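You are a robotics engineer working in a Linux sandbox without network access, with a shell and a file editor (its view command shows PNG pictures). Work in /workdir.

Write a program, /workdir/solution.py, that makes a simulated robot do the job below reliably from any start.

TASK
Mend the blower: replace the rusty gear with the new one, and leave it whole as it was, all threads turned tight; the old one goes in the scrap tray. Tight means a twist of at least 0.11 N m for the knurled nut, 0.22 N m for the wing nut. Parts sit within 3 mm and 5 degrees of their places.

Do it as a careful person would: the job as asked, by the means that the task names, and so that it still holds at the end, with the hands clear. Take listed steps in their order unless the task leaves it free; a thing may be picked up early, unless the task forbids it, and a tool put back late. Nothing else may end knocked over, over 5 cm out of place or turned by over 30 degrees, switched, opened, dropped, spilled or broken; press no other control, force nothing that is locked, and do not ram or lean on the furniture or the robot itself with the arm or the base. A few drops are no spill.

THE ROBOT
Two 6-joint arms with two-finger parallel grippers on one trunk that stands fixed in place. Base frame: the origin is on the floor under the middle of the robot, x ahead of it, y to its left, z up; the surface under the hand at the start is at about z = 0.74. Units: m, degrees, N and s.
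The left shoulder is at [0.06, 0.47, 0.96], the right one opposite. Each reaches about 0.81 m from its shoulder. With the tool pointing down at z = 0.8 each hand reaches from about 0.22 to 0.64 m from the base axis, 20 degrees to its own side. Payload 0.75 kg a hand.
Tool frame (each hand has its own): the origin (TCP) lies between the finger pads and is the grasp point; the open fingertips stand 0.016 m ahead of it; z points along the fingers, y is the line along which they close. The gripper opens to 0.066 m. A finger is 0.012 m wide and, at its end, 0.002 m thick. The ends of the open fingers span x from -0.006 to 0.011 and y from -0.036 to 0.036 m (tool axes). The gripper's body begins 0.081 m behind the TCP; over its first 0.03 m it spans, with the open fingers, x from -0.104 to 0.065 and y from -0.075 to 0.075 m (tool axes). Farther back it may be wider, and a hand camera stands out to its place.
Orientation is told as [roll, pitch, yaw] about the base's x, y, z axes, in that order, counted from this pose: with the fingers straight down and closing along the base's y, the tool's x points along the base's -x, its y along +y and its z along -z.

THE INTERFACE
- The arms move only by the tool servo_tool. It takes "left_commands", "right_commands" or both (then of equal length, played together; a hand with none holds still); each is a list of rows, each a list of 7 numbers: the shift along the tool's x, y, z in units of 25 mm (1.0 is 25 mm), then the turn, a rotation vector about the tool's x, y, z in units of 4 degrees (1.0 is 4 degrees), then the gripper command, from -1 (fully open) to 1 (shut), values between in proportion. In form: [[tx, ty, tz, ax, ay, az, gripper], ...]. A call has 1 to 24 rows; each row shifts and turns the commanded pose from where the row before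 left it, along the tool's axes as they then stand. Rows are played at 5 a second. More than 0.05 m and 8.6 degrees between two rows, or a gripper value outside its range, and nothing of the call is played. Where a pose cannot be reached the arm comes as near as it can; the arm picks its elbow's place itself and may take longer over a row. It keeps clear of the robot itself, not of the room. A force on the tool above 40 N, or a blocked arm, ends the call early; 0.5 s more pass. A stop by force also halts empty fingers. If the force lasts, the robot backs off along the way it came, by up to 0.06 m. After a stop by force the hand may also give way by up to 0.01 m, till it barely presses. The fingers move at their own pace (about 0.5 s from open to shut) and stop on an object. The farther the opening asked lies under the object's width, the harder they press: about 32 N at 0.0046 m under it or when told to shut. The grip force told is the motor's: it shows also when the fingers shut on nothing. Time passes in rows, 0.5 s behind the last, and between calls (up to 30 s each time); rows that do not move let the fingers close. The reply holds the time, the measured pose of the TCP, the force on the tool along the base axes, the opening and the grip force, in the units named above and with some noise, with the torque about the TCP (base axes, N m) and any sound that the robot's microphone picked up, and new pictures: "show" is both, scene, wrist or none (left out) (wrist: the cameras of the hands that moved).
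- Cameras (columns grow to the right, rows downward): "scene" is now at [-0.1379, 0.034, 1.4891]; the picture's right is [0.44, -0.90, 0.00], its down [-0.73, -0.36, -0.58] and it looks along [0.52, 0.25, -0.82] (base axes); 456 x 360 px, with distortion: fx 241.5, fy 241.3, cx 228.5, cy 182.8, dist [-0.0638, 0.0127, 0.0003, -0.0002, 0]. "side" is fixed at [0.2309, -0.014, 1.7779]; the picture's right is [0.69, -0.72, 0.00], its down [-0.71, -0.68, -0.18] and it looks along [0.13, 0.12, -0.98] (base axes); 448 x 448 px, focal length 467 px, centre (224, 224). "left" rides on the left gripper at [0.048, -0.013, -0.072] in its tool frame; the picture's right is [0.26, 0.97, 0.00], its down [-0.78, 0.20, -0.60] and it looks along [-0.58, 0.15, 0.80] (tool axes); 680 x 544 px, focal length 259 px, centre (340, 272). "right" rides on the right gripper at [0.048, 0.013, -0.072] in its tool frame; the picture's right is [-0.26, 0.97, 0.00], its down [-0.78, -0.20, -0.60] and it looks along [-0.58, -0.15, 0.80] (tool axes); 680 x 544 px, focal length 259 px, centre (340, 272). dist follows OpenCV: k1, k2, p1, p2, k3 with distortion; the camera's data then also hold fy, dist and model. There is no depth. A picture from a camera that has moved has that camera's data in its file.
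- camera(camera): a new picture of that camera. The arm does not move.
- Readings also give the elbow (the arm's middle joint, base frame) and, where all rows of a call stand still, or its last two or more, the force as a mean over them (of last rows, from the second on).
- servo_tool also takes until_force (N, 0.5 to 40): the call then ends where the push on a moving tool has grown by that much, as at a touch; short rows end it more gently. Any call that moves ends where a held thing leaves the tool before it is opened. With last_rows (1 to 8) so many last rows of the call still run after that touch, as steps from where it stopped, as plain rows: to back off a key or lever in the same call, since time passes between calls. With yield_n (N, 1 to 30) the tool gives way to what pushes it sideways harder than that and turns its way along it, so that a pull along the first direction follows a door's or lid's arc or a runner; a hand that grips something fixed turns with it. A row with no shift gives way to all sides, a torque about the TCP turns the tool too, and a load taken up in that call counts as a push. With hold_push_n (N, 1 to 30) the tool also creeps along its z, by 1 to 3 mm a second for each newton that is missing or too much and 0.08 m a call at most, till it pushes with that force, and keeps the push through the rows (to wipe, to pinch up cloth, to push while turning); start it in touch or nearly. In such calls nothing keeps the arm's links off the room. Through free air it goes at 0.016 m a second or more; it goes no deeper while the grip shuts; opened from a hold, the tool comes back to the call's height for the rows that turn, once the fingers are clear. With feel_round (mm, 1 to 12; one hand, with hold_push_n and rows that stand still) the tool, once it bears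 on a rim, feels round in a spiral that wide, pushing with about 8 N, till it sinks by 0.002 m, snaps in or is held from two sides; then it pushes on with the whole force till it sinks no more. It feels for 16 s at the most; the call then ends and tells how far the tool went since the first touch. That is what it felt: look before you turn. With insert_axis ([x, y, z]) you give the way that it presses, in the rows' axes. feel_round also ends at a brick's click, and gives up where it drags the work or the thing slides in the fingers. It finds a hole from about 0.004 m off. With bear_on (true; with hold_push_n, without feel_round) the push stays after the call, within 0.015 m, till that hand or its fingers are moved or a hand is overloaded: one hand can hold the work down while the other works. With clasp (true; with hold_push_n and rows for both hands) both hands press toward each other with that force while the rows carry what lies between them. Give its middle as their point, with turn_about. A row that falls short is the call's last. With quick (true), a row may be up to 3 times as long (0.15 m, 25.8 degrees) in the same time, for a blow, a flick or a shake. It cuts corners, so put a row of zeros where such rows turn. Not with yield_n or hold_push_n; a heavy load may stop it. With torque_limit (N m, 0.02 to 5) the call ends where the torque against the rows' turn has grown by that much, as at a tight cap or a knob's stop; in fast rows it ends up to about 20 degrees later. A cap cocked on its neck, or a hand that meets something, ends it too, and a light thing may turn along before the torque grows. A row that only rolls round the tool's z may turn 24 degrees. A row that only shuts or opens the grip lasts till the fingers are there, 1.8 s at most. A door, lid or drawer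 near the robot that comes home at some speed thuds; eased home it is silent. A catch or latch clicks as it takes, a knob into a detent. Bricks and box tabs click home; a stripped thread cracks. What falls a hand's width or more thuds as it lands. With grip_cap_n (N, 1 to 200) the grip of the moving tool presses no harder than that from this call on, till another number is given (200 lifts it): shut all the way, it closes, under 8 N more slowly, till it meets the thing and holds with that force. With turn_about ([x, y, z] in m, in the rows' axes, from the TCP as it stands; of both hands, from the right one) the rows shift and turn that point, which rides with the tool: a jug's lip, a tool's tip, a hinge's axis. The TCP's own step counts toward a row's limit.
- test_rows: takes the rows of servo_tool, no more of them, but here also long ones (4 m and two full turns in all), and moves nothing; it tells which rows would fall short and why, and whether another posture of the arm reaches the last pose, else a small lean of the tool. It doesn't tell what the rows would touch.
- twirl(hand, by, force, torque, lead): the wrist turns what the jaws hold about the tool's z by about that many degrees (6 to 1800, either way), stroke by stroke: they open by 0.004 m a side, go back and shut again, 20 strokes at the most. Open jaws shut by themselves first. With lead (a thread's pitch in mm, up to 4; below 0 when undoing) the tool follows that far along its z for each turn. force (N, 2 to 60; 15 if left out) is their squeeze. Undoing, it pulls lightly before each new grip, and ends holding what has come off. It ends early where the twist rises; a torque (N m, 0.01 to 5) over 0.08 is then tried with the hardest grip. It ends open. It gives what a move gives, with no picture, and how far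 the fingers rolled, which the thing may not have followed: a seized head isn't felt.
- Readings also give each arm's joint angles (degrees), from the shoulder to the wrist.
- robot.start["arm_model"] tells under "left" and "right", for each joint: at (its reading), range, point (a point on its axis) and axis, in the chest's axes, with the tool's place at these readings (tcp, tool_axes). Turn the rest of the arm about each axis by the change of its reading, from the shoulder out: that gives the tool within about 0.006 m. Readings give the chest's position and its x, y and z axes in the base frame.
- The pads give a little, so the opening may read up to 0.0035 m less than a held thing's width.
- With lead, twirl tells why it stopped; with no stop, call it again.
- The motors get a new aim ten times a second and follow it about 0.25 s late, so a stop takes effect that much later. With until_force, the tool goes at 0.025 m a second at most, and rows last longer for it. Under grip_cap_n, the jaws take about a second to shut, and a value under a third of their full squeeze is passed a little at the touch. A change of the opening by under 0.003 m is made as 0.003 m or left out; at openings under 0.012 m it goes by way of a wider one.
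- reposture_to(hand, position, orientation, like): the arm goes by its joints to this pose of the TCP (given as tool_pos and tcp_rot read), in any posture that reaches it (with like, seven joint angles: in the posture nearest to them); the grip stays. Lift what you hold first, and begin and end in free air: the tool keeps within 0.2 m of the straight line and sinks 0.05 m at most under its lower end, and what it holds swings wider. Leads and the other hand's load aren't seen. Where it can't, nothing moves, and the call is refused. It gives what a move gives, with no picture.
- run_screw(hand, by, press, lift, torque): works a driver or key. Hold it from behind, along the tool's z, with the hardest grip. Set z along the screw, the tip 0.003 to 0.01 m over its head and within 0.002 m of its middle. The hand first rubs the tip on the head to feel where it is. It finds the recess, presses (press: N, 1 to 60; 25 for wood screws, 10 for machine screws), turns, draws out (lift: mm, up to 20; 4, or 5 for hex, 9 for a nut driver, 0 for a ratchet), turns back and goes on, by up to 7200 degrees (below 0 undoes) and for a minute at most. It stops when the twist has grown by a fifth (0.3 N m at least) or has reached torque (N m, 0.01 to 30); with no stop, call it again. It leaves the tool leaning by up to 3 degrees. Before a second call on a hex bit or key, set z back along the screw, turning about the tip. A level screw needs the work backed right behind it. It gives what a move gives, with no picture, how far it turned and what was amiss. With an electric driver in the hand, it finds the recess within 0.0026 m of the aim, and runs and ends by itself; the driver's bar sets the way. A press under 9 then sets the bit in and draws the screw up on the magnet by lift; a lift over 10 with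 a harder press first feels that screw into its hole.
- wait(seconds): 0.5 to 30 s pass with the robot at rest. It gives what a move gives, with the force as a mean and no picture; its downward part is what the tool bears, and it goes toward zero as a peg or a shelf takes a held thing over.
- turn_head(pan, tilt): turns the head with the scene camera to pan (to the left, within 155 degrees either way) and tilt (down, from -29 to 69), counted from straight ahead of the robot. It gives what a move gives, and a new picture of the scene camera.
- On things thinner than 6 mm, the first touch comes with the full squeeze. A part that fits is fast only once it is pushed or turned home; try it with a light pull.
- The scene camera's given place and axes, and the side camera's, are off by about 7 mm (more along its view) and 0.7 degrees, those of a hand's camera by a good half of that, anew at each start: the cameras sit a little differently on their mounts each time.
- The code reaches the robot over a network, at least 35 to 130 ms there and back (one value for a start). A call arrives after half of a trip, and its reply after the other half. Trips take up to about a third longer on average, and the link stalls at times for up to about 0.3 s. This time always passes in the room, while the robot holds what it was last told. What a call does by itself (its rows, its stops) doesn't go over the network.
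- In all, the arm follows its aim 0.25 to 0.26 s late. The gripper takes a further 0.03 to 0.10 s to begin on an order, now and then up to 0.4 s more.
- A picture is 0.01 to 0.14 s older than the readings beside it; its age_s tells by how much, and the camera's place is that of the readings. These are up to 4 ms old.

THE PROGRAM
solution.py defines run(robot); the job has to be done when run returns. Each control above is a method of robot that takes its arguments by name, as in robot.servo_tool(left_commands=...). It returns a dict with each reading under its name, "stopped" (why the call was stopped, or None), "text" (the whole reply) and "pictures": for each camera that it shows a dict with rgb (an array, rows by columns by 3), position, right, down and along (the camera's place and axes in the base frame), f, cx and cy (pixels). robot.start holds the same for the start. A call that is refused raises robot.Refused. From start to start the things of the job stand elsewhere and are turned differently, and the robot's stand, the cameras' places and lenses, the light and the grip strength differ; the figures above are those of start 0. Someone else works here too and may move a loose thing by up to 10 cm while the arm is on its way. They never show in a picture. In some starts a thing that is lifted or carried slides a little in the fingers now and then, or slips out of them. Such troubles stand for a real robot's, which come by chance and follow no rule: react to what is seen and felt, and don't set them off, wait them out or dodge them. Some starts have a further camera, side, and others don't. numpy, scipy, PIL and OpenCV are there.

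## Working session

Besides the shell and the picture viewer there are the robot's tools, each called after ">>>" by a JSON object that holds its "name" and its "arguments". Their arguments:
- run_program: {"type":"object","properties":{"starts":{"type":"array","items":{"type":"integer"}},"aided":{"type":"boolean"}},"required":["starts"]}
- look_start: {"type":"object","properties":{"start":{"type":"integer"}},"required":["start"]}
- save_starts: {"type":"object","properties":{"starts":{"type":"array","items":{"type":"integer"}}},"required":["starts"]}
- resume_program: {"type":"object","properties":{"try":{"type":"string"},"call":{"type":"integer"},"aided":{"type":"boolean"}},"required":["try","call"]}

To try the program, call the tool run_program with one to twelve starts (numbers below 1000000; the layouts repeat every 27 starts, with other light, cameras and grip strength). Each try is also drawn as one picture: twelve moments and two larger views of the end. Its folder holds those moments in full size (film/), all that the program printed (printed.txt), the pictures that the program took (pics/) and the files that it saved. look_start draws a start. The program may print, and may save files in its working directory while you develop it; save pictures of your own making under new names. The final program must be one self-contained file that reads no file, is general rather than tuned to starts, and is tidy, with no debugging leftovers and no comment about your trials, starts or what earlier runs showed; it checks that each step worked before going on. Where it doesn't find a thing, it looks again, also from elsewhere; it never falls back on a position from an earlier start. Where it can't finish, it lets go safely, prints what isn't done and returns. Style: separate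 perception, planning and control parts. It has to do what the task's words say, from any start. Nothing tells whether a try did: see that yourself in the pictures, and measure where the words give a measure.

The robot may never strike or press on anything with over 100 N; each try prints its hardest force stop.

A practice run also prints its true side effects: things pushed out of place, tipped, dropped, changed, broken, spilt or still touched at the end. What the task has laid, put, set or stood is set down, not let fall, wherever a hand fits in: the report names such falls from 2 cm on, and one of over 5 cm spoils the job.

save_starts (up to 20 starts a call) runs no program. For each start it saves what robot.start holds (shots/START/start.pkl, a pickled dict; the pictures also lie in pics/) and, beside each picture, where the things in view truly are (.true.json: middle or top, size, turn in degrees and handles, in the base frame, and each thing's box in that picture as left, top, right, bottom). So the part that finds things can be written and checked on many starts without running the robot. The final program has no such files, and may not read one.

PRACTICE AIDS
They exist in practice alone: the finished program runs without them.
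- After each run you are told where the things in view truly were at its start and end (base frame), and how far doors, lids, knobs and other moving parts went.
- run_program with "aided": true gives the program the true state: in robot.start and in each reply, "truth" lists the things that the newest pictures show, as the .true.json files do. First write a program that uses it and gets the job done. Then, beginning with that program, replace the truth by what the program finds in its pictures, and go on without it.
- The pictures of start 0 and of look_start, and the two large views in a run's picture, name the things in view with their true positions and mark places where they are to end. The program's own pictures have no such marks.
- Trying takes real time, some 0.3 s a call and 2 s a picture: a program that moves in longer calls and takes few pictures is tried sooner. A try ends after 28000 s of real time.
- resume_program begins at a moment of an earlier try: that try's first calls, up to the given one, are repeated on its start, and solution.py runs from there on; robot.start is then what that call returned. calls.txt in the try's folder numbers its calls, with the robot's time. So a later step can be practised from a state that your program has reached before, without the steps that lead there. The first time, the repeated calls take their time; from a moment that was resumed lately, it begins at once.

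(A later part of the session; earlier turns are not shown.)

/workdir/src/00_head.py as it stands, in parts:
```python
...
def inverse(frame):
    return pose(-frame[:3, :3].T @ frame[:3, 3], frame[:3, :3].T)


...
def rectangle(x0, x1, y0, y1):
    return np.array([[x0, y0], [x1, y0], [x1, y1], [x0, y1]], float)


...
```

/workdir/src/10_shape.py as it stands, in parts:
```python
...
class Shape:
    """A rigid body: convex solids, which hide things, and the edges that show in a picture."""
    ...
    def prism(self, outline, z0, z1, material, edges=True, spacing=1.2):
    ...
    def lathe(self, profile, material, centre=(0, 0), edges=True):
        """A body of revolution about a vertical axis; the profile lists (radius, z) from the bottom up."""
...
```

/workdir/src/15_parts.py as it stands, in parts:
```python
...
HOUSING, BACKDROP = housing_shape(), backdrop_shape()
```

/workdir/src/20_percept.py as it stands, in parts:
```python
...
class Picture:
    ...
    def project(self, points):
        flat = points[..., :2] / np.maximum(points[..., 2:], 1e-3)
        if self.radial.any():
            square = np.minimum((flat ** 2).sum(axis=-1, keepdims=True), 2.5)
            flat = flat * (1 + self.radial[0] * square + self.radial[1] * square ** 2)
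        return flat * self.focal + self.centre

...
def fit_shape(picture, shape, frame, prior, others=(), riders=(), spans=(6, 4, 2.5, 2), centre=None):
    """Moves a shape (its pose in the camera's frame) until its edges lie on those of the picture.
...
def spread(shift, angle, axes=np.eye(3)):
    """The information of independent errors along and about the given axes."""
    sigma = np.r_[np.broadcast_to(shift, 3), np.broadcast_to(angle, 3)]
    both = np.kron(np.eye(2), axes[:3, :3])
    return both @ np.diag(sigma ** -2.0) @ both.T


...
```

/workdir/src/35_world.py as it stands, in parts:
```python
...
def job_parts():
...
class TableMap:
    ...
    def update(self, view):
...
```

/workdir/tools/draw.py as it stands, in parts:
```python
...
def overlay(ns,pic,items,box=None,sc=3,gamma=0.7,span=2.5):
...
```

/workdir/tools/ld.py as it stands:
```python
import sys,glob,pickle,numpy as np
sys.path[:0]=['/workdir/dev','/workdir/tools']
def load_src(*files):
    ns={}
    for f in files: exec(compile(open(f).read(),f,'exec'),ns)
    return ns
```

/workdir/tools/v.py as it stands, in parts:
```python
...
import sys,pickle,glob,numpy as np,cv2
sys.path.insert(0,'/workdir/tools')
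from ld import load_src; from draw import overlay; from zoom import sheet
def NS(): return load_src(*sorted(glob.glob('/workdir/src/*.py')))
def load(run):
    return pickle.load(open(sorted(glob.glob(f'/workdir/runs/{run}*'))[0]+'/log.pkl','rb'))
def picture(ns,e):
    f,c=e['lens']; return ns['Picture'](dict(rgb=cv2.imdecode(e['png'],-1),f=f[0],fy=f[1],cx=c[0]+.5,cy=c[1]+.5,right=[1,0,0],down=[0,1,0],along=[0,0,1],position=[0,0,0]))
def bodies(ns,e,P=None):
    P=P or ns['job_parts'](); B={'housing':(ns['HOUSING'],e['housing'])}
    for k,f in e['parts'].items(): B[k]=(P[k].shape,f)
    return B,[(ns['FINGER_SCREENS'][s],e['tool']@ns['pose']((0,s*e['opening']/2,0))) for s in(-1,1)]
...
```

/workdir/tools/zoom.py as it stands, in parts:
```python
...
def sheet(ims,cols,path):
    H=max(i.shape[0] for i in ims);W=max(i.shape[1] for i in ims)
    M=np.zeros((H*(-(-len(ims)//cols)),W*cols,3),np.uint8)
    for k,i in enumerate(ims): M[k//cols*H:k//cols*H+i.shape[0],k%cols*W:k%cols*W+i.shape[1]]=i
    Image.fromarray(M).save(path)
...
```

View /workdir/out/a.png

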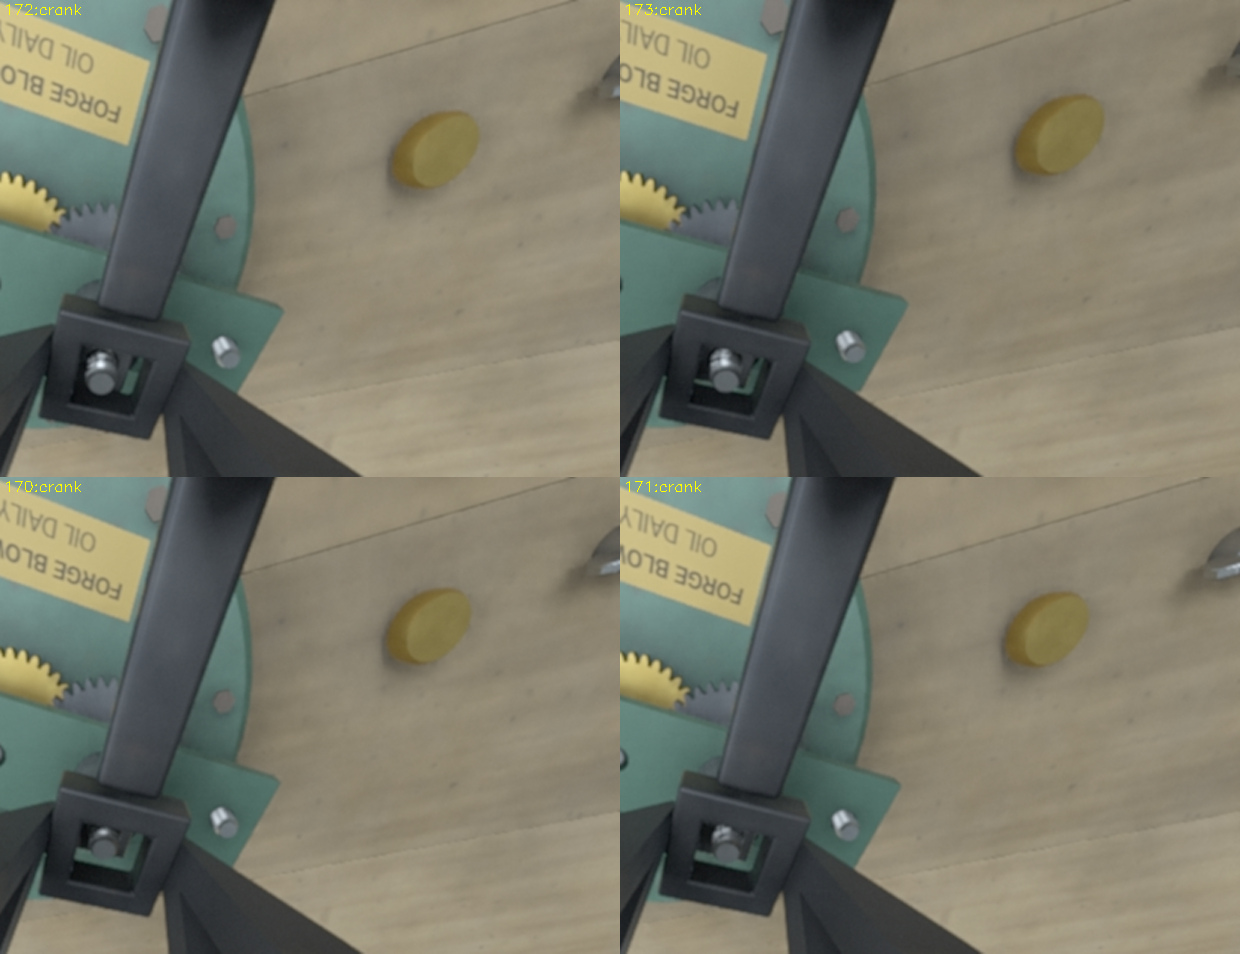

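```bash
cd /workdir; cat > tools/zc.py <<'EOF'
import sys; sys.path.insert(0,'/workdir/tools')
from v import *
ns=NS(); L=load(sys.argv[1]); P=ns['job_parts'](); ims=[]
for i in sys.argv[3:]:
    e=L[int(i)]; pic=picture(ns,e); B,F=bodies(ns,e,P)
    c=pic.project(ns['apply'](e['parts'][sys.argv[2]],(0,0,6))); l,t=(c-60).astype(int)
    it=[(s,f,[b for j,b in B.items() if j!=k]+F) for k,(s,f) in B.items()]
    for x in (it,[]):
        im=overlay(ns,pic,x,(l,t,l+120,t+120),600); cv2.putText(im,i,(3,14),0,0.5,(255,255,0),1); ims.append(im)
sheet(ims,2,'/workdir/out/a.png')
EOF
python tools/zc.py 053 crank 173 165
```

```text
(no output)
```

View /workdir/out/a.png

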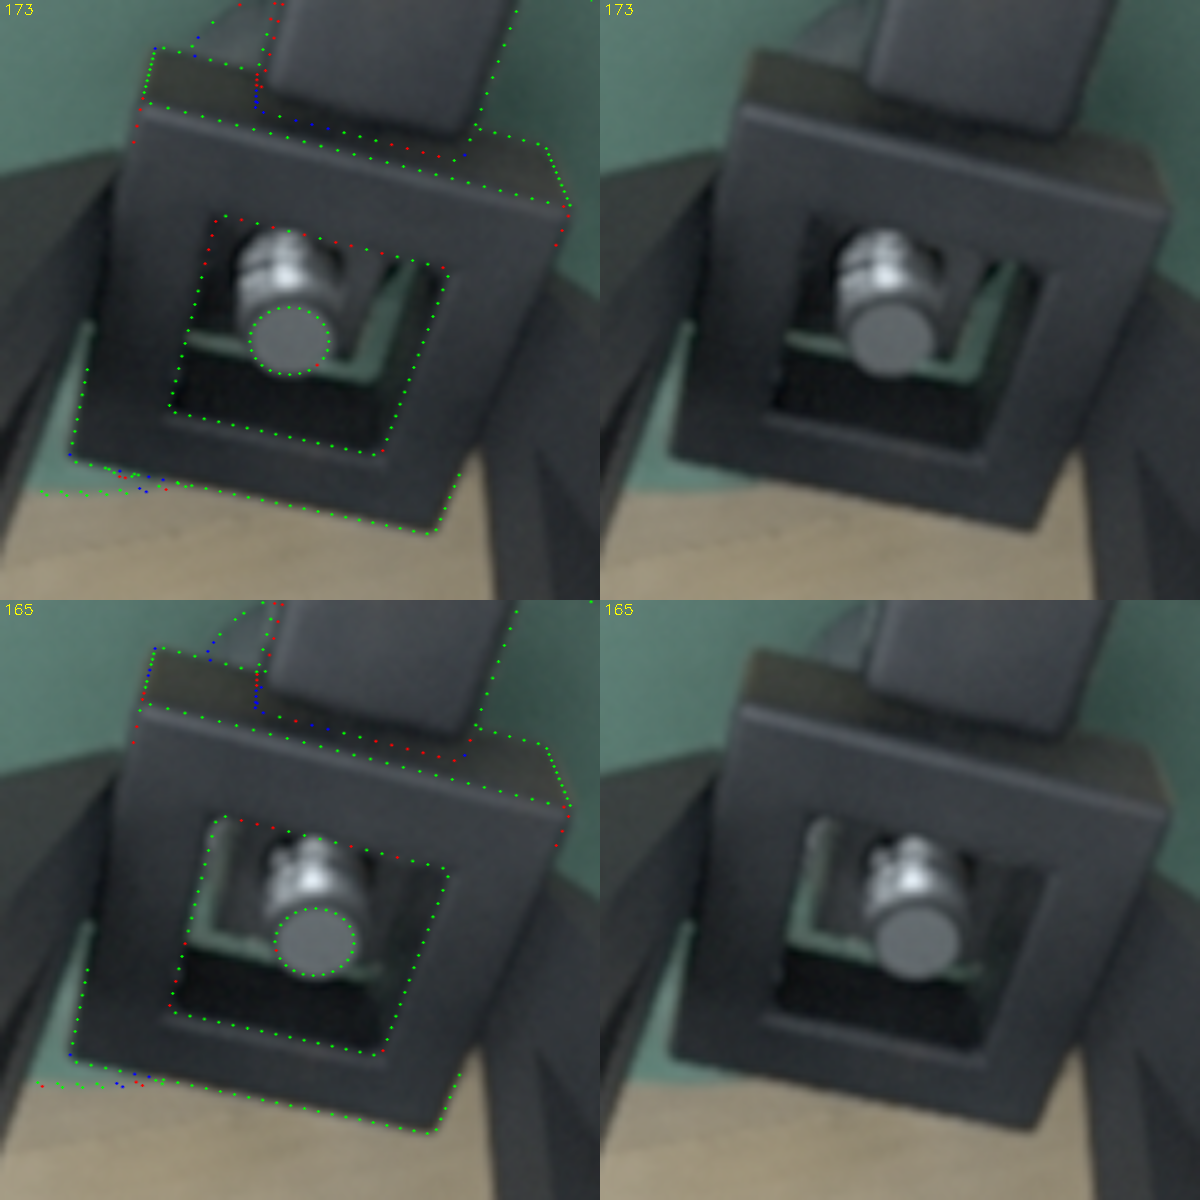

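```bash
cd /workdir; cat > /tmp/t.py <<'EOF'
import sys; sys.path.insert(0,'/workdir/tools')
from v import *
ns=NS(); L=load(sys.argv[1]); inv=ns['inverse']; np.set_printoptions(precision=1,suppress=True)
for i,e in enumerate(L):
    if 'crank' not in e['held'] or not e['truth']: continue
    h=inv(e['housing'])@e['parts']['crank']
    if abs(h[0,3]+40)>4 or h[2,3]>130.5: continue
    T={x['name']:x for x in e['truth']}
    c=T.get('crank'); w=T.get('crank wheel'); H=T.get('blower housing')
    print(i,h[:3,3],'%.1f'%ns['yaw_of'](h),c and {k:v for k,v in c.items() if k not in('name','box','size')}, w and (w['centre'],w['yaw']))
EOF
python /tmp/t.py 053 | cut -c1-260; python /tmp/t.py 048_start0 | cut -c1-260;  python /tmp/t.py 048_start7 | cut -c1-260
```

```text
88 [-39.8   0.3 127.1] -98.4 {'centre': [0.373, 0.311, 0.899], 'yaw': 142.0, 'tilt': 1, 'foot_top_z': [0.869, 0.928]} ([0.403, 0.288, 0.836], -120.0)
91 [-39.7   0.  127.1] -98.3 {'centre': [0.372, 0.311, 0.899], 'yaw': 142.0, 'tilt': 1, 'foot_top_z': [0.869, 0.928]} ([0.403, 0.288, 0.836], -120.0)
94 [-39.8   1.2 127.3] -98.3 {'centre': [0.373, 0.311, 0.898], 'yaw': 142.0, 'tilt': 1, 'foot_top_z': [0.869, 0.928]} ([0.403, 0.288, 0.836], -120.0)
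97 [-40.7   0.6 127. ] -98.2 {'centre': [0.373, 0.312, 0.898], 'yaw': 142.0, 'tilt': 1, 'foot_top_z': [0.869, 0.928]} ([0.403, 0.288, 0.836], -120.0)
98 [-41.1   1.4 126.9] -90.7 {'centre': [0.371, 0.307, 0.898], 'yaw': 150.0, 'tilt': 1, 'foot_top_z': [0.868, 0.928]} ([0.403, 0.287, 0.836], -120.0)
111 [-40.8   0.3 127.4] -89.4 {'centre': [0.37, 0.306, 0.899], 'yaw': 151.0, 'tilt': 1, 'foot_top_z': [0.869, 0.929]} ([0.403, 0.288, 0.836], -118.0)
114 [-40.5   0.7 127. ] -89.4 {'centre': [0.37, 0.306, 0.899], 'yaw': 151.0, 'tilt': 0, 'foot_top_z': [0.869, 0.928]} ([0.403, 0.288, 0.836], -118.0)
115 [-40.5   0.9 126.6] -89.4 {'centre': [0.368, 0.307, 0.895], 'yaw': 151.0, 'tilt': 4, 'foot_top_z': [0.862, 0.928]} ([0.403, 0.288, 0.836], -118.0)
130 [-39.9   0.1 127. ] -92.1 {'centre': [0.37, 0.307, 0.899], 'yaw': 148.0, 'tilt': 1, 'foot_top_z': [0.869, 0.928]} ([0.403, 0.288, 0.836], -118.0)
131 [-40.1   2.  126.8] -90.5 {'centre': [0.371, 0.306, 0.898], 'yaw': 150.0, 'tilt': 0, 'foot_top_z': [0.869, 0.928]} ([0.403, 0.288, 0.836], -118.0)
146 [-40.9   1.2 127.1] -88.8 {'centre': [0.37, 0.306, 0.899], 'yaw': 152.0, 'tilt': 0, 'foot_top_z': [0.869, 0.928]} ([0.403, 0.288, 0.836], -118.0)
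150 [-40.2   0.6 127.2] -88.6 {'centre': [0.37, 0.305, 0.899], 'yaw': 152.0, 'tilt': 0, 'foot_top_z': [0.869, 0.928]} ([0.403, 0.288, 0.836], -118.0)
154 [-41.1   1.6 127.1] -88.5 {'centre': [0.37, 0.306, 0.898], 'yaw': 152.0, 'tilt': 0, 'foot_top_z': [0.869, 0.928]} ([0.403, 0.288, 0.836], -118.0)
157 [-40.7   2.2 127.2] -88.8 {'centre': [0.371, 0.305, 0.898], 'yaw': 152.0, 'tilt': 0, 'foot_top_z': [0.869, 0.928]} ([0.403, 0.288, 0.836], -118.0)
161 [-41.5   0.6 127.2] -88.6 {'centre': [0.37, 0.306, 0.899], 'yaw': 152.0, 'tilt': 0, 'foot_top_z': [0.869, 0.928]} ([0.403, 0.288, 0.836], -118.0)
165 [-39.5   1.4 127.1] -88.4 {'centre': [0.37, 0.304, 0.898], 'yaw': 152.0, 'tilt': 0, 'foot_top_z': [0.869, 0.928]} ([0.403, 0.288, 0.836], -118.0)
168 [-40.7   2.2 127.1] -88.9 {'centre': [0.371, 0.305, 0.898], 'yaw': 152.0, 'tilt': 0, 'foot_top_z': [0.869, 0.928]} ([0.403, 0.288, 0.836], -118.0)
172 [-42.2  -0.1 127.1] -88.7 {'centre': [0.37, 0.307, 0.899], 'yaw': 152.0, 'tilt': 0, 'foot_top_z': [0.869, 0.928]} ([0.403, 0.288, 0.836], -118.0)
173 [-41.3   1.  127. ] -90.2 {'centre': [0.371, 0.307, 0.898], 'yaw': 150.0, 'tilt': 0, 'foot_top_z': [0.869, 0.928]} ([0.403, 0.287, 0.836], -118.0)
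168 [-40.   -0.9 123.8] -90.7 {'centre': [0.411, 0.236, 0.901], 'yaw': -153.0, 'tilt': 13, 'foot_top_z': [0.861, 0.941]} ([0.437, 0.249, 0.836], -63.0)
182 [-39.7   0.3 118.3] -90.8 {'centre': [0.406, 0.233, 0.888], 'yaw': -153.0, 'tilt': 1, 'foot_top_z': [0.858, 0.918]} ([0.437, 0.249, 0.836], -63.0)
183 [-39.3   0.6 117.9] -90.5 {'centre': [0.406, 0.232, 0.887], 'yaw': -152.0, 'tilt': 1, 'foot_top_z': [0.858, 0.917]} ([0.437, 0.249, 0.836], -62.0)
172 [-40.7  -0.8 127.8] -89.6 {'centre': [0.407, 0.098, 0.9], 'yaw': 176.0, 'tilt': 1, 'foot_top_z': [0.869, 0.93]} ([0.446, 0.094, 0.836], -95.0)
174 [-41.2   0.  123.7] -89.9 {'centre': [0.401, 0.099, 0.88], 'yaw': 175.0, 'tilt': 22, 'foot_top_z': [0.833, 0.927]} ([0.446, 0.094, 0.836], -95.0)
187 [-39.5   2.2 115.9] -89.9 {'centre': [0.41, 0.096, 0.887], 'yaw': 176.0, 'tilt': 0, 'foot_top_z': [0.858, 0.916]} ([0.446, 0.094, 0.836], -95.0)
188 [-39.4   0.5 116.1] -89.4 {'centre': [0.408, 0.096, 0.887], 'yaw': 176.0, 'tilt': 1, 'foot_top_z': [0.857, 0.916]} ([0.445, 0.094, 0.836], -94.0)
```

```bash
cd /workdir; cat > /tmp/t.py <<'EOF'
import sys; sys.path.insert(0,'/workdir/tools')
from v import *
ns=NS(); globals().update({k:v for k,v in ns.items() if not k.startswith('__')}); np.set_printoptions(precision=2,suppress=True)
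P=job_parts()
def shape(h=15.8,hz=11.6,a=7.85,az=8,hole=8.9,a0=15.8,z0=0,az0=0):
    s=Shape()
    s.prism(rectangle(-h,h,-h,h),z0,hz,'iron'); s.prism(rectangle(-hole,hole,-hole,hole),hz-.1,hz+.05,'hole')
    s.prism(rectangle(a0,88,-a,a),az0,az,'iron'); s.lathe([(7.8,8),(11.5,38),(10.5,54),(6,58)],'handle',(78.5,0)); return s
V=[]
for run,ids,z in (('053',(88,111,130,146,165),129.5),('048_start7',(187,),118),('048_start0',(182,),118)):
    L=load(run)
    for i in ids:
        e=L[i]; pic=picture(ns,e); B,F=bodies(ns,e,P); V.append((pic,e,[b for k,b in B.items() if k!='crank']+F+[(BACKDROP,np.eye(4))],z))
def test(**k):
    s=shape(**k); out=[]; sup=[]
    for pic,e,o,z in V:
        g=e['parts']['crank']
        for _ in range(3): fit=fit_shape(pic,s,g,spread(1.5,2.5,g),o,spans=(3,2,2)); g=fit.pose
        out.append((inverse(e['housing'])@g)[2,3]-z); sup.append(fit.support)
    print(k,np.array(out),np.array(sup))
test()
for k in (dict(h=15.5,a0=15.5),dict(h=16,a0=16),dict(hz=12),dict(hz=11.2),dict(a=7.5),dict(a=7.2),dict(az=7.5),dict(hole=8.5),dict(hole=9.2),dict(a0=17),dict(z0=.4,az0=.4),dict(a=7.5,az=7.6,az0=.4,z0=.4)): test(**k)
EOF
python /tmp/t.py; python tools/zc.py 048_start0 crank 182 179
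```

```text
{} [-2.36 -2.08 -2.52 -2.43 -2.38 -2.17  0.12] [0.8  0.73 0.76 0.76 0.81 0.73 0.73]
{'h': 15.5, 'a0': 15.5} [-1.8  -1.36 -1.97 -1.71 -1.73 -1.54  1.61] [0.76 0.71 0.73 0.76 0.78 0.66 0.74]
{'h': 16, 'a0': 16} [-2.89 -2.58 -3.   -2.88 -2.86 -2.39 -0.44] [0.78 0.73 0.75 0.75 0.8  0.81 0.7 ]
{'hz': 12} [-2.77 -2.33 -2.79 -2.74 -2.67 -2.19  0.02] [0.79 0.74 0.75 0.76 0.81 0.79 0.74]
{'hz': 11.2} [-2.14 -1.83 -2.29 -2.15 -2.12 -2.04  0.57] [0.79 0.73 0.77 0.76 0.81 0.74 0.69]
{'a': 7.5} [-0.73 -0.4  -1.03 -0.61 -0.75 -0.72  0.14] [0.83 0.77 0.82 0.8  0.85 0.86 0.78]
{'a': 7.2} [-1.81 -1.15 -1.68 -1.79 -1.68 -1.04 -0.14] [0.75 0.79 0.74 0.82 0.81 0.78 0.7 ]
{'az': 7.5} [-2.05 -1.76 -2.24 -2.11 -2.13 -1.69 -0.06] [0.81 0.74 0.74 0.77 0.82 0.79 0.73]
{'hole': 8.5} [-2.51 -1.9  -2.51 -2.2  -2.07 -1.75  0.52] [0.72 0.72 0.68 0.72 0.77 0.83 0.71]
{'hole': 9.2} [-2.52 -2.15 -2.93 -2.42 -2.43 -2.05 -0.07] [0.77 0.69 0.73 0.77 0.75 0.76 0.74]
{'a0': 17} [-2.35 -2.08 -2.51 -2.43 -2.39 -2.2   0.12] [0.8  0.73 0.76 0.76 0.81 0.76 0.73]
{'z0': 0.4, 'az0': 0.4} [-2.25 -1.99 -2.44 -2.32 -2.3  -2.13  0.33] [0.8  0.74 0.76 0.77 0.81 0.7  0.72]
{'a': 7.5, 'az': 7.6, 'az0': 0.4, 'z0': 0.4} [-0.49 -0.23 -0.69 -0.39 -1.43 -0.37  0.33] [0.85 0.78 0.85 0.79 0.76 0.83 0.77]
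```

View /workdir/out/a.png

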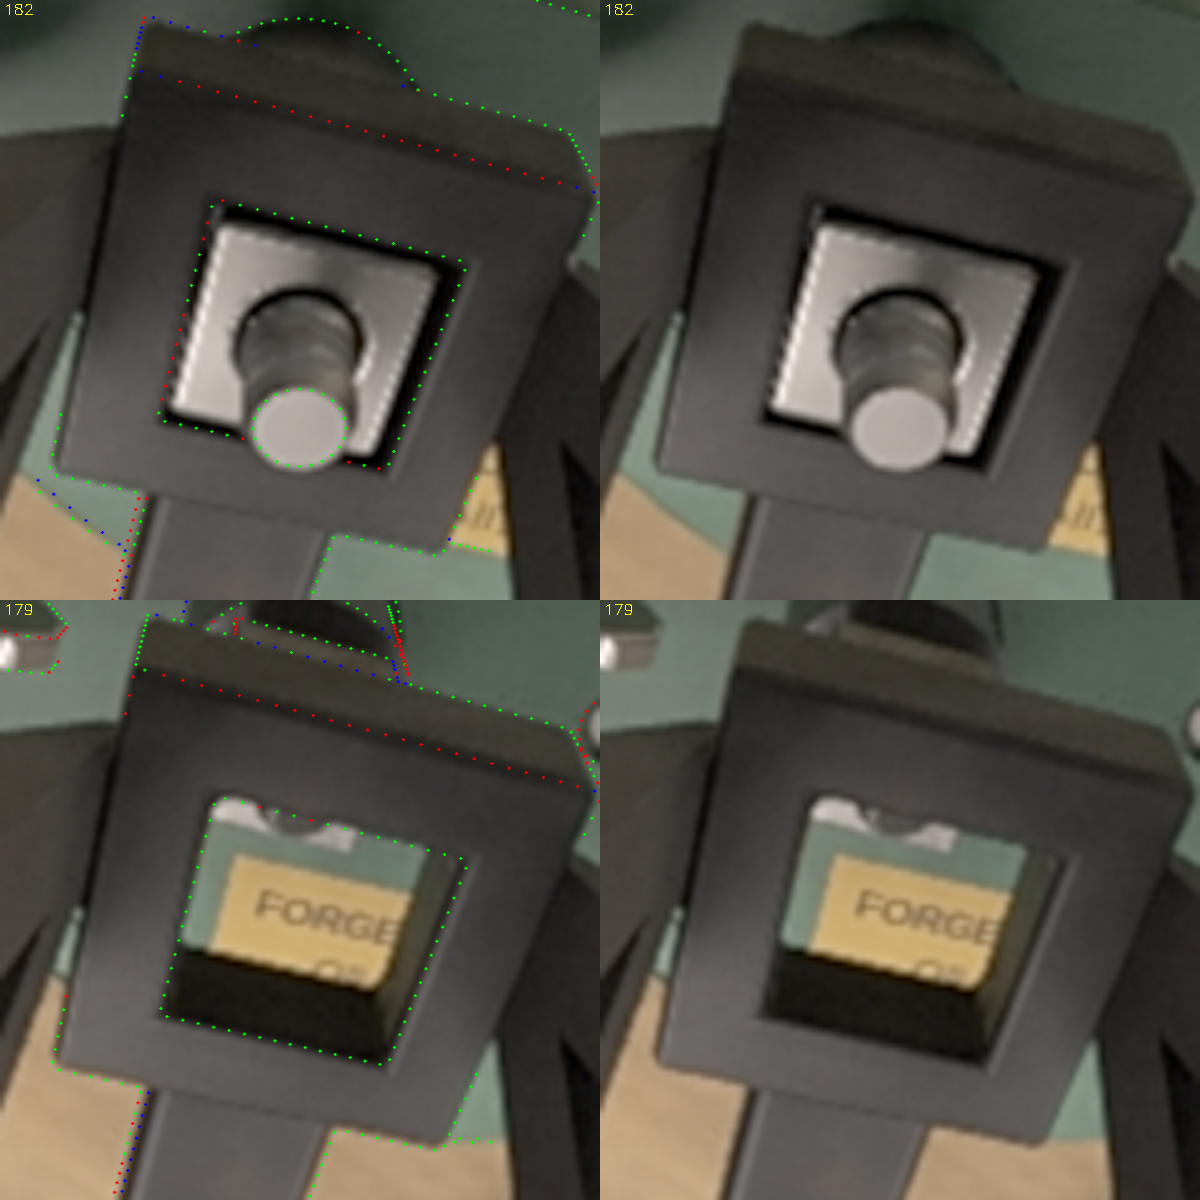

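```bash
cd /workdir; wc -l src/*; cat tools/mk.sh; cat dev/h.py; cat dev/full.py; cat dev/w3.py
```

```text
  107 src/00_head.py
  128 src/10_shape.py
  128 src/15_parts.py
  230 src/20_percept.py
  141 src/30_kin.py
  209 src/35_world.py
  135 src/40_plan.py
  212 src/50_control.py
  395 src/55_skills.py
  140 src/57_nuts.py
   96 src/60_job.py
 1921 total
#!/bin/bash
cd /workdir; cat src/*.py "$@" > solution.py; python -c "import ast;ast.parse(open('solution.py').read())"; wc -l solution.py


# ---- development harness ----
import pickle, time, os, traceback
np.set_printoptions(precision=2, suppress=True, linewidth=200)
LOG, DEV = [], dict(calls=0, f=None, quiet=False, truth=None)
class Proxy:
    def __init__(s, robot): s._r = robot; s.start = robot.start; s.Refused = robot.Refused; s.last = robot.start
    def __getattr__(s, name):
        def call(**kw):
            DEV['calls'] += 1
            r = getattr(s._r, name)(**kw); s.last = r if 'time_s' in r else s.last
            if r.get('truth') is not None and name == 'camera': DEV['truth'] = r['truth']
            if name == 'servo_tool':
                ex = [l for l in r['text'].split('\n') if not l.startswith(('left_', 'right_', 'chest', 'head', 'time', 'ok')) and l.strip()]
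                ex = [l for l in ex if not l.startswith(('left joints', 'right joints', 'stops so far', 'stopped in'))]
                if r['stopped'] or ex: print('   [%d]' % DEV['calls'], (r['stopped'] or '')[:110], ex)
            return r
        return call
def hframe(f, T): return difference(inverse(f.arm.calibration.housing) @ T, np.eye(4))
def where(f):
    A = f.arm
    return 'tool %s sw %.0f lean %.1f op %.1f push %.1f Tz %.2f' % (hframe(f, A.tool)[:3].round(1), A.swivel, 180 - tilt_of(A.tool), A.opening, A.push, A.torque[2])
def truth(name):
    t = DEV['truth']; t = t if isinstance(t, list) else (t or {}).get('things', [])
    return [(x.get('centre'), x.get('yaw'), x.get('tilt'), x.get('foot_top_z')) for x in t if x['name'] == name]
def wrap_method(cls, name, after=None, before=None):
    old = getattr(cls, name)
    def new(self, *a, **k):
        if before: before(self, *a, **k)
        t = time.process_time(); r = old(self, *a, **k)
        if after: after(self, r, time.process_time() - t, *a, **k)
        return r
    setattr(cls, name, new)
def log_view(v):
    c = v.calibration
    ok, jpg = cv2.imencode('.png', v.picture.rgb.astype(np.uint8))
    v.index = len(LOG)
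    LOG.append(dict(call=DEV['calls'], png=jpg, lens=(v.picture.focal, v.picture.centre), side=v.arm.side, housing=v.housing, tool=v.tool, base=v.base, opening=v.opening, truth=DEV['truth'],
                    parts={k: v.carrier(p) @ p.place for k, p in DEV['f'].parts.items() if p.place is not None}, held=[k for k, p in DEV['f'].parts.items() if p.holder]))
def relog(v):
    e = LOG[v.index]; e.update(housing=v.housing, tool=v.tool, base=v.base, parts={k: v.carrier(p) @ p.place for k, p in DEV['f'].parts.items() if p.place is not None})
wrap_method(View, '__init__', lambda v, r, t, *a: log_view(v))
def a_fit_housing(v, fit, t, doubt):
    d = difference(fit.pose, v.housing); R = v.housing[:3, :3].T
    print('   #%d housing doubt %g sup %.2f len %d' % (v.index, doubt, fit.support, fit.length), (R @ d[:3]).round(1), (R @ d[3:]).round(1), 'cpu %.1f' % t)
wrap_method(View, 'fit_housing', a_fit_housing)
wrap_method(View, 'sight_housing', lambda v, r, t: relog(v))
def a_fit_part(v, fit, t, part, guess, prior): DEV.setdefault('fits', []).append(fit)
wrap_method(View, 'fit_part', a_fit_part)
def b_sight(v, part, *a, **k): DEV['fits'] = []; DEV['was'] = v.carrier(part) @ part.place
def a_sight(v, r, t, part, *a, **k):
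    relog(v); fit = max(DEV['fits'], key=lambda fit: fit.length * fit.support)
    d = difference(fit.pose, DEV['was']); R = fit.pose[:3, :3].T; h = inverse(v.housing) @ fit.pose
    print('   #%d %s%s%s sup %.2f len %d col %.2f d' % (v.index, part.name, ' (held)' if part.holder else '', '' if r else ' REJECTED', fit.support, fit.length, v.match(part, [fit.pose], np.zeros((1, 3)))[0]), (R @ d[:3]).round(1), (R @ d[3:]).round(1), 'at', h[:3, 3].round(1), 'yaw %.1f tilt %.1f' % (yaw_of(h), tilt_of(h)))
wrap_method(View, 'sight', a_sight, b_sight)
wrap_method(View, 'search', lambda v, r, t, part, *a: (relog(v), print('   #%d search' % v.index, part.name, r, '%.2f' % DEV['score'], part.place[:2, 3] if r else '', 'cpu %.1f' % t)))
_best_match = best_match
def best_match(*a, **k):
    r = _best_match(*a, **k); DEV['score'] = r[0]; return r
def a_move(name):
    def after(A, r, t, target, *a, **k):
        n = DEV['calls'] - DEV['c0'][name]
        if A.calibration is not None and not DEV['quiet']: print('    %s %s n=%d miss' % (name, r, n), A.miss(target)[[0, 1, 2, 5]].round(1), where(DEV['f']))
    def before(A, *a, **k): DEV.setdefault('c0', {})[name] = DEV['calls']
    wrap_method(Arm, name, after, before)
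for n in ('lower', 'settle'): a_move(n)
wrap_method(Arm, 'lift', lambda A, r, t, *a, **k: print('    lift', r, where(DEV['f'])))
def announce(cls, name):
    wrap_method(cls, name, before=lambda f, *a, **k: print(' %s' % name, *[getattr(x, 'name', getattr(x, 'side', x)) for x in a if not isinstance(x, np.ndarray)], '[call %d t %.0f]' % (DEV['calls'], f.robot.last['time_s'])))
for n in ('calibrate', 'find', 'grasp', 'park', 'put_on', 'pass_gate', 'recover', 'find_fallen'): announce(Fitter, n)
for n in ('start_nut', 'screw_down', 'unscrew', 'tighten'): announce(NutFitter, n)
wrap_method(NutFitter, 'turn_nut', lambda f, r, t, nut, *a, **k: print('  unwound %.0f' % nut.unwound, where(f), 'z %.1f' % hframe(f, f.frame(nut))[2]))
wrap_method(Arm, 'grip', lambda A, r, t, gap: gap == 0 and print('    grip %.1f sq %.1f' % (A.opening, A.squeeze)))
def flush():
    pickle.dump(LOG, open('log.pkl', 'wb'))
def save(f, name):
    d = dict(calls=DEV['calls'], model=f.robot.start['arm_model'], chest=f.robot.start['chest position'], housing=f.housing, arm=f.arm and f.arm.side, table=(f.table.bare, f.table.leaflet),
             arms={A.side: dict(aim=A.aim, known=A.aim_known, gap=A.gap, senses=A.senses, cal=A.calibration and {k: v for k, v in A.calibration.__dict__.items() if k != 'chain'}) for A in f.arms},
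             parts={k: (p.place, p.mounted, p.holder and p.holder.side) for k, p in f.parts.items()}, unwound={k: p.unwound for k, p in f.parts.items()}, left=DEV.get('job') and len(DEV['job'].steps), fallen=[k for k, p in f.parts.items() if p is f.fallen], extra={k: v for k, v in f.__dict__.items() if isinstance(v, (int, float))})
    pickle.dump(d, open(name + '.state', 'wb')); print('SAVED', name, 'call', DEV['calls'], 't', f.robot.last['time_s'])
def make(robot, state=None):
    R = Proxy(robot)
    if state:
        d = pickle.load(open(state, 'rb')); R.start = dict(R.start); R.start['arm_model'] = d['model']; R.start['chest position'] = d['chest']; DEV['calls'] = d['calls']
    job = DEV['job'] = Job(R); DEV['f'] = f = job.fitter
    if state:
        arms = {A.side: A for A in f.arms}; f.housing, f.arm = d['housing'], arms.get(d['arm']); f.table.bare, f.table.leaflet = d['table']; f.__dict__.update(d['extra'])
        for s, a in d['arms'].items():
            A = arms[s]; A.aim, A.gap, A.senses, A.aim_known = a['aim'], a['gap'], a['senses'], a.get('known', True)
            if a['cal']: A.calibration = Calibration(A.chain, np.eye(4), np.eye(4)); A.calibration.__dict__.update(a['cal'])
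        for k, (place, mounted, holder) in d['parts'].items():
            k = k.split()[0]; p = f.parts[k]; p.unwound = d.get('unwound', {}).get(k, 0); p.place, p.mounted, p.holder = place, mounted, arms.get(holder)
            if holder: arms[holder].load = p
        if d.get('left'): job.steps = job.steps[-d['left']:]
        for k in d.get('fallen', []): f.fallen = f.parts[k]
    return f
def guarded(body):
    def run(robot):
        try: body(robot)
        except Exception: traceback.print_exc(file=__import__('sys').stdout); save(DEV['f'], 'fail')
        flush()
    return run
def trace_steps():
    def before(A, aims, **k): DEV['j0'] = A.joints.copy(); DEV['a0'] = A.aim.copy(); DEV['t0'] = A.tool
    def after(A, r, t, aims, **k):
        print('      n%d daim' % len(aims), (aims[-1] - DEV['a0']).round(2), 'dq', (A.joints - DEV['j0']).round(2), 'lead', (A.aim - A.joints).round(2), 'push %.1f' % A.push)
    wrap_method(Arm, 'play', after, before)
_attempt = Job.attempt
def attempt(job, step):
    if job.steps and step is job.steps[0][1]: save(job.fitter, 's%02d' % (17 - len(job.steps)))
    return _attempt(job, step)
Job.attempt = attempt
def b_recover(f): DEV['n'] = DEV.get('n', 0) + 1; save(f, 't%02d' % DEV['n']); flush()
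wrap_method(Fitter, 'recover', before=b_recover)
wrap_method(Fitter, 'survey', lambda f, r, t: print(' survey', f.housing[:2, 3], '%.0f' % yaw_of(f.housing), {k: p.place is not None and p.place[:2, 3] for k, p in f.parts.items() if not p.mounted}, 'cpu %.1f' % t))
@guarded
def run(robot):
    f = make(robot); job = DEV['job']
    job.ATTEMPTS = 3
    job.run()
@guarded
def run(robot):
    f = make(robot, '/workdir/runs/048_start10/s10.state'); A = f.arm; job = DEV['job']
    for key in ('bridge', 'crank'):
        part = f.parts[key]
        for i in range(3):
            print('=====', key, i)
            job.attempt(partial(job.build, part))
            if i < 2: f.take_off(part); f.park()
```

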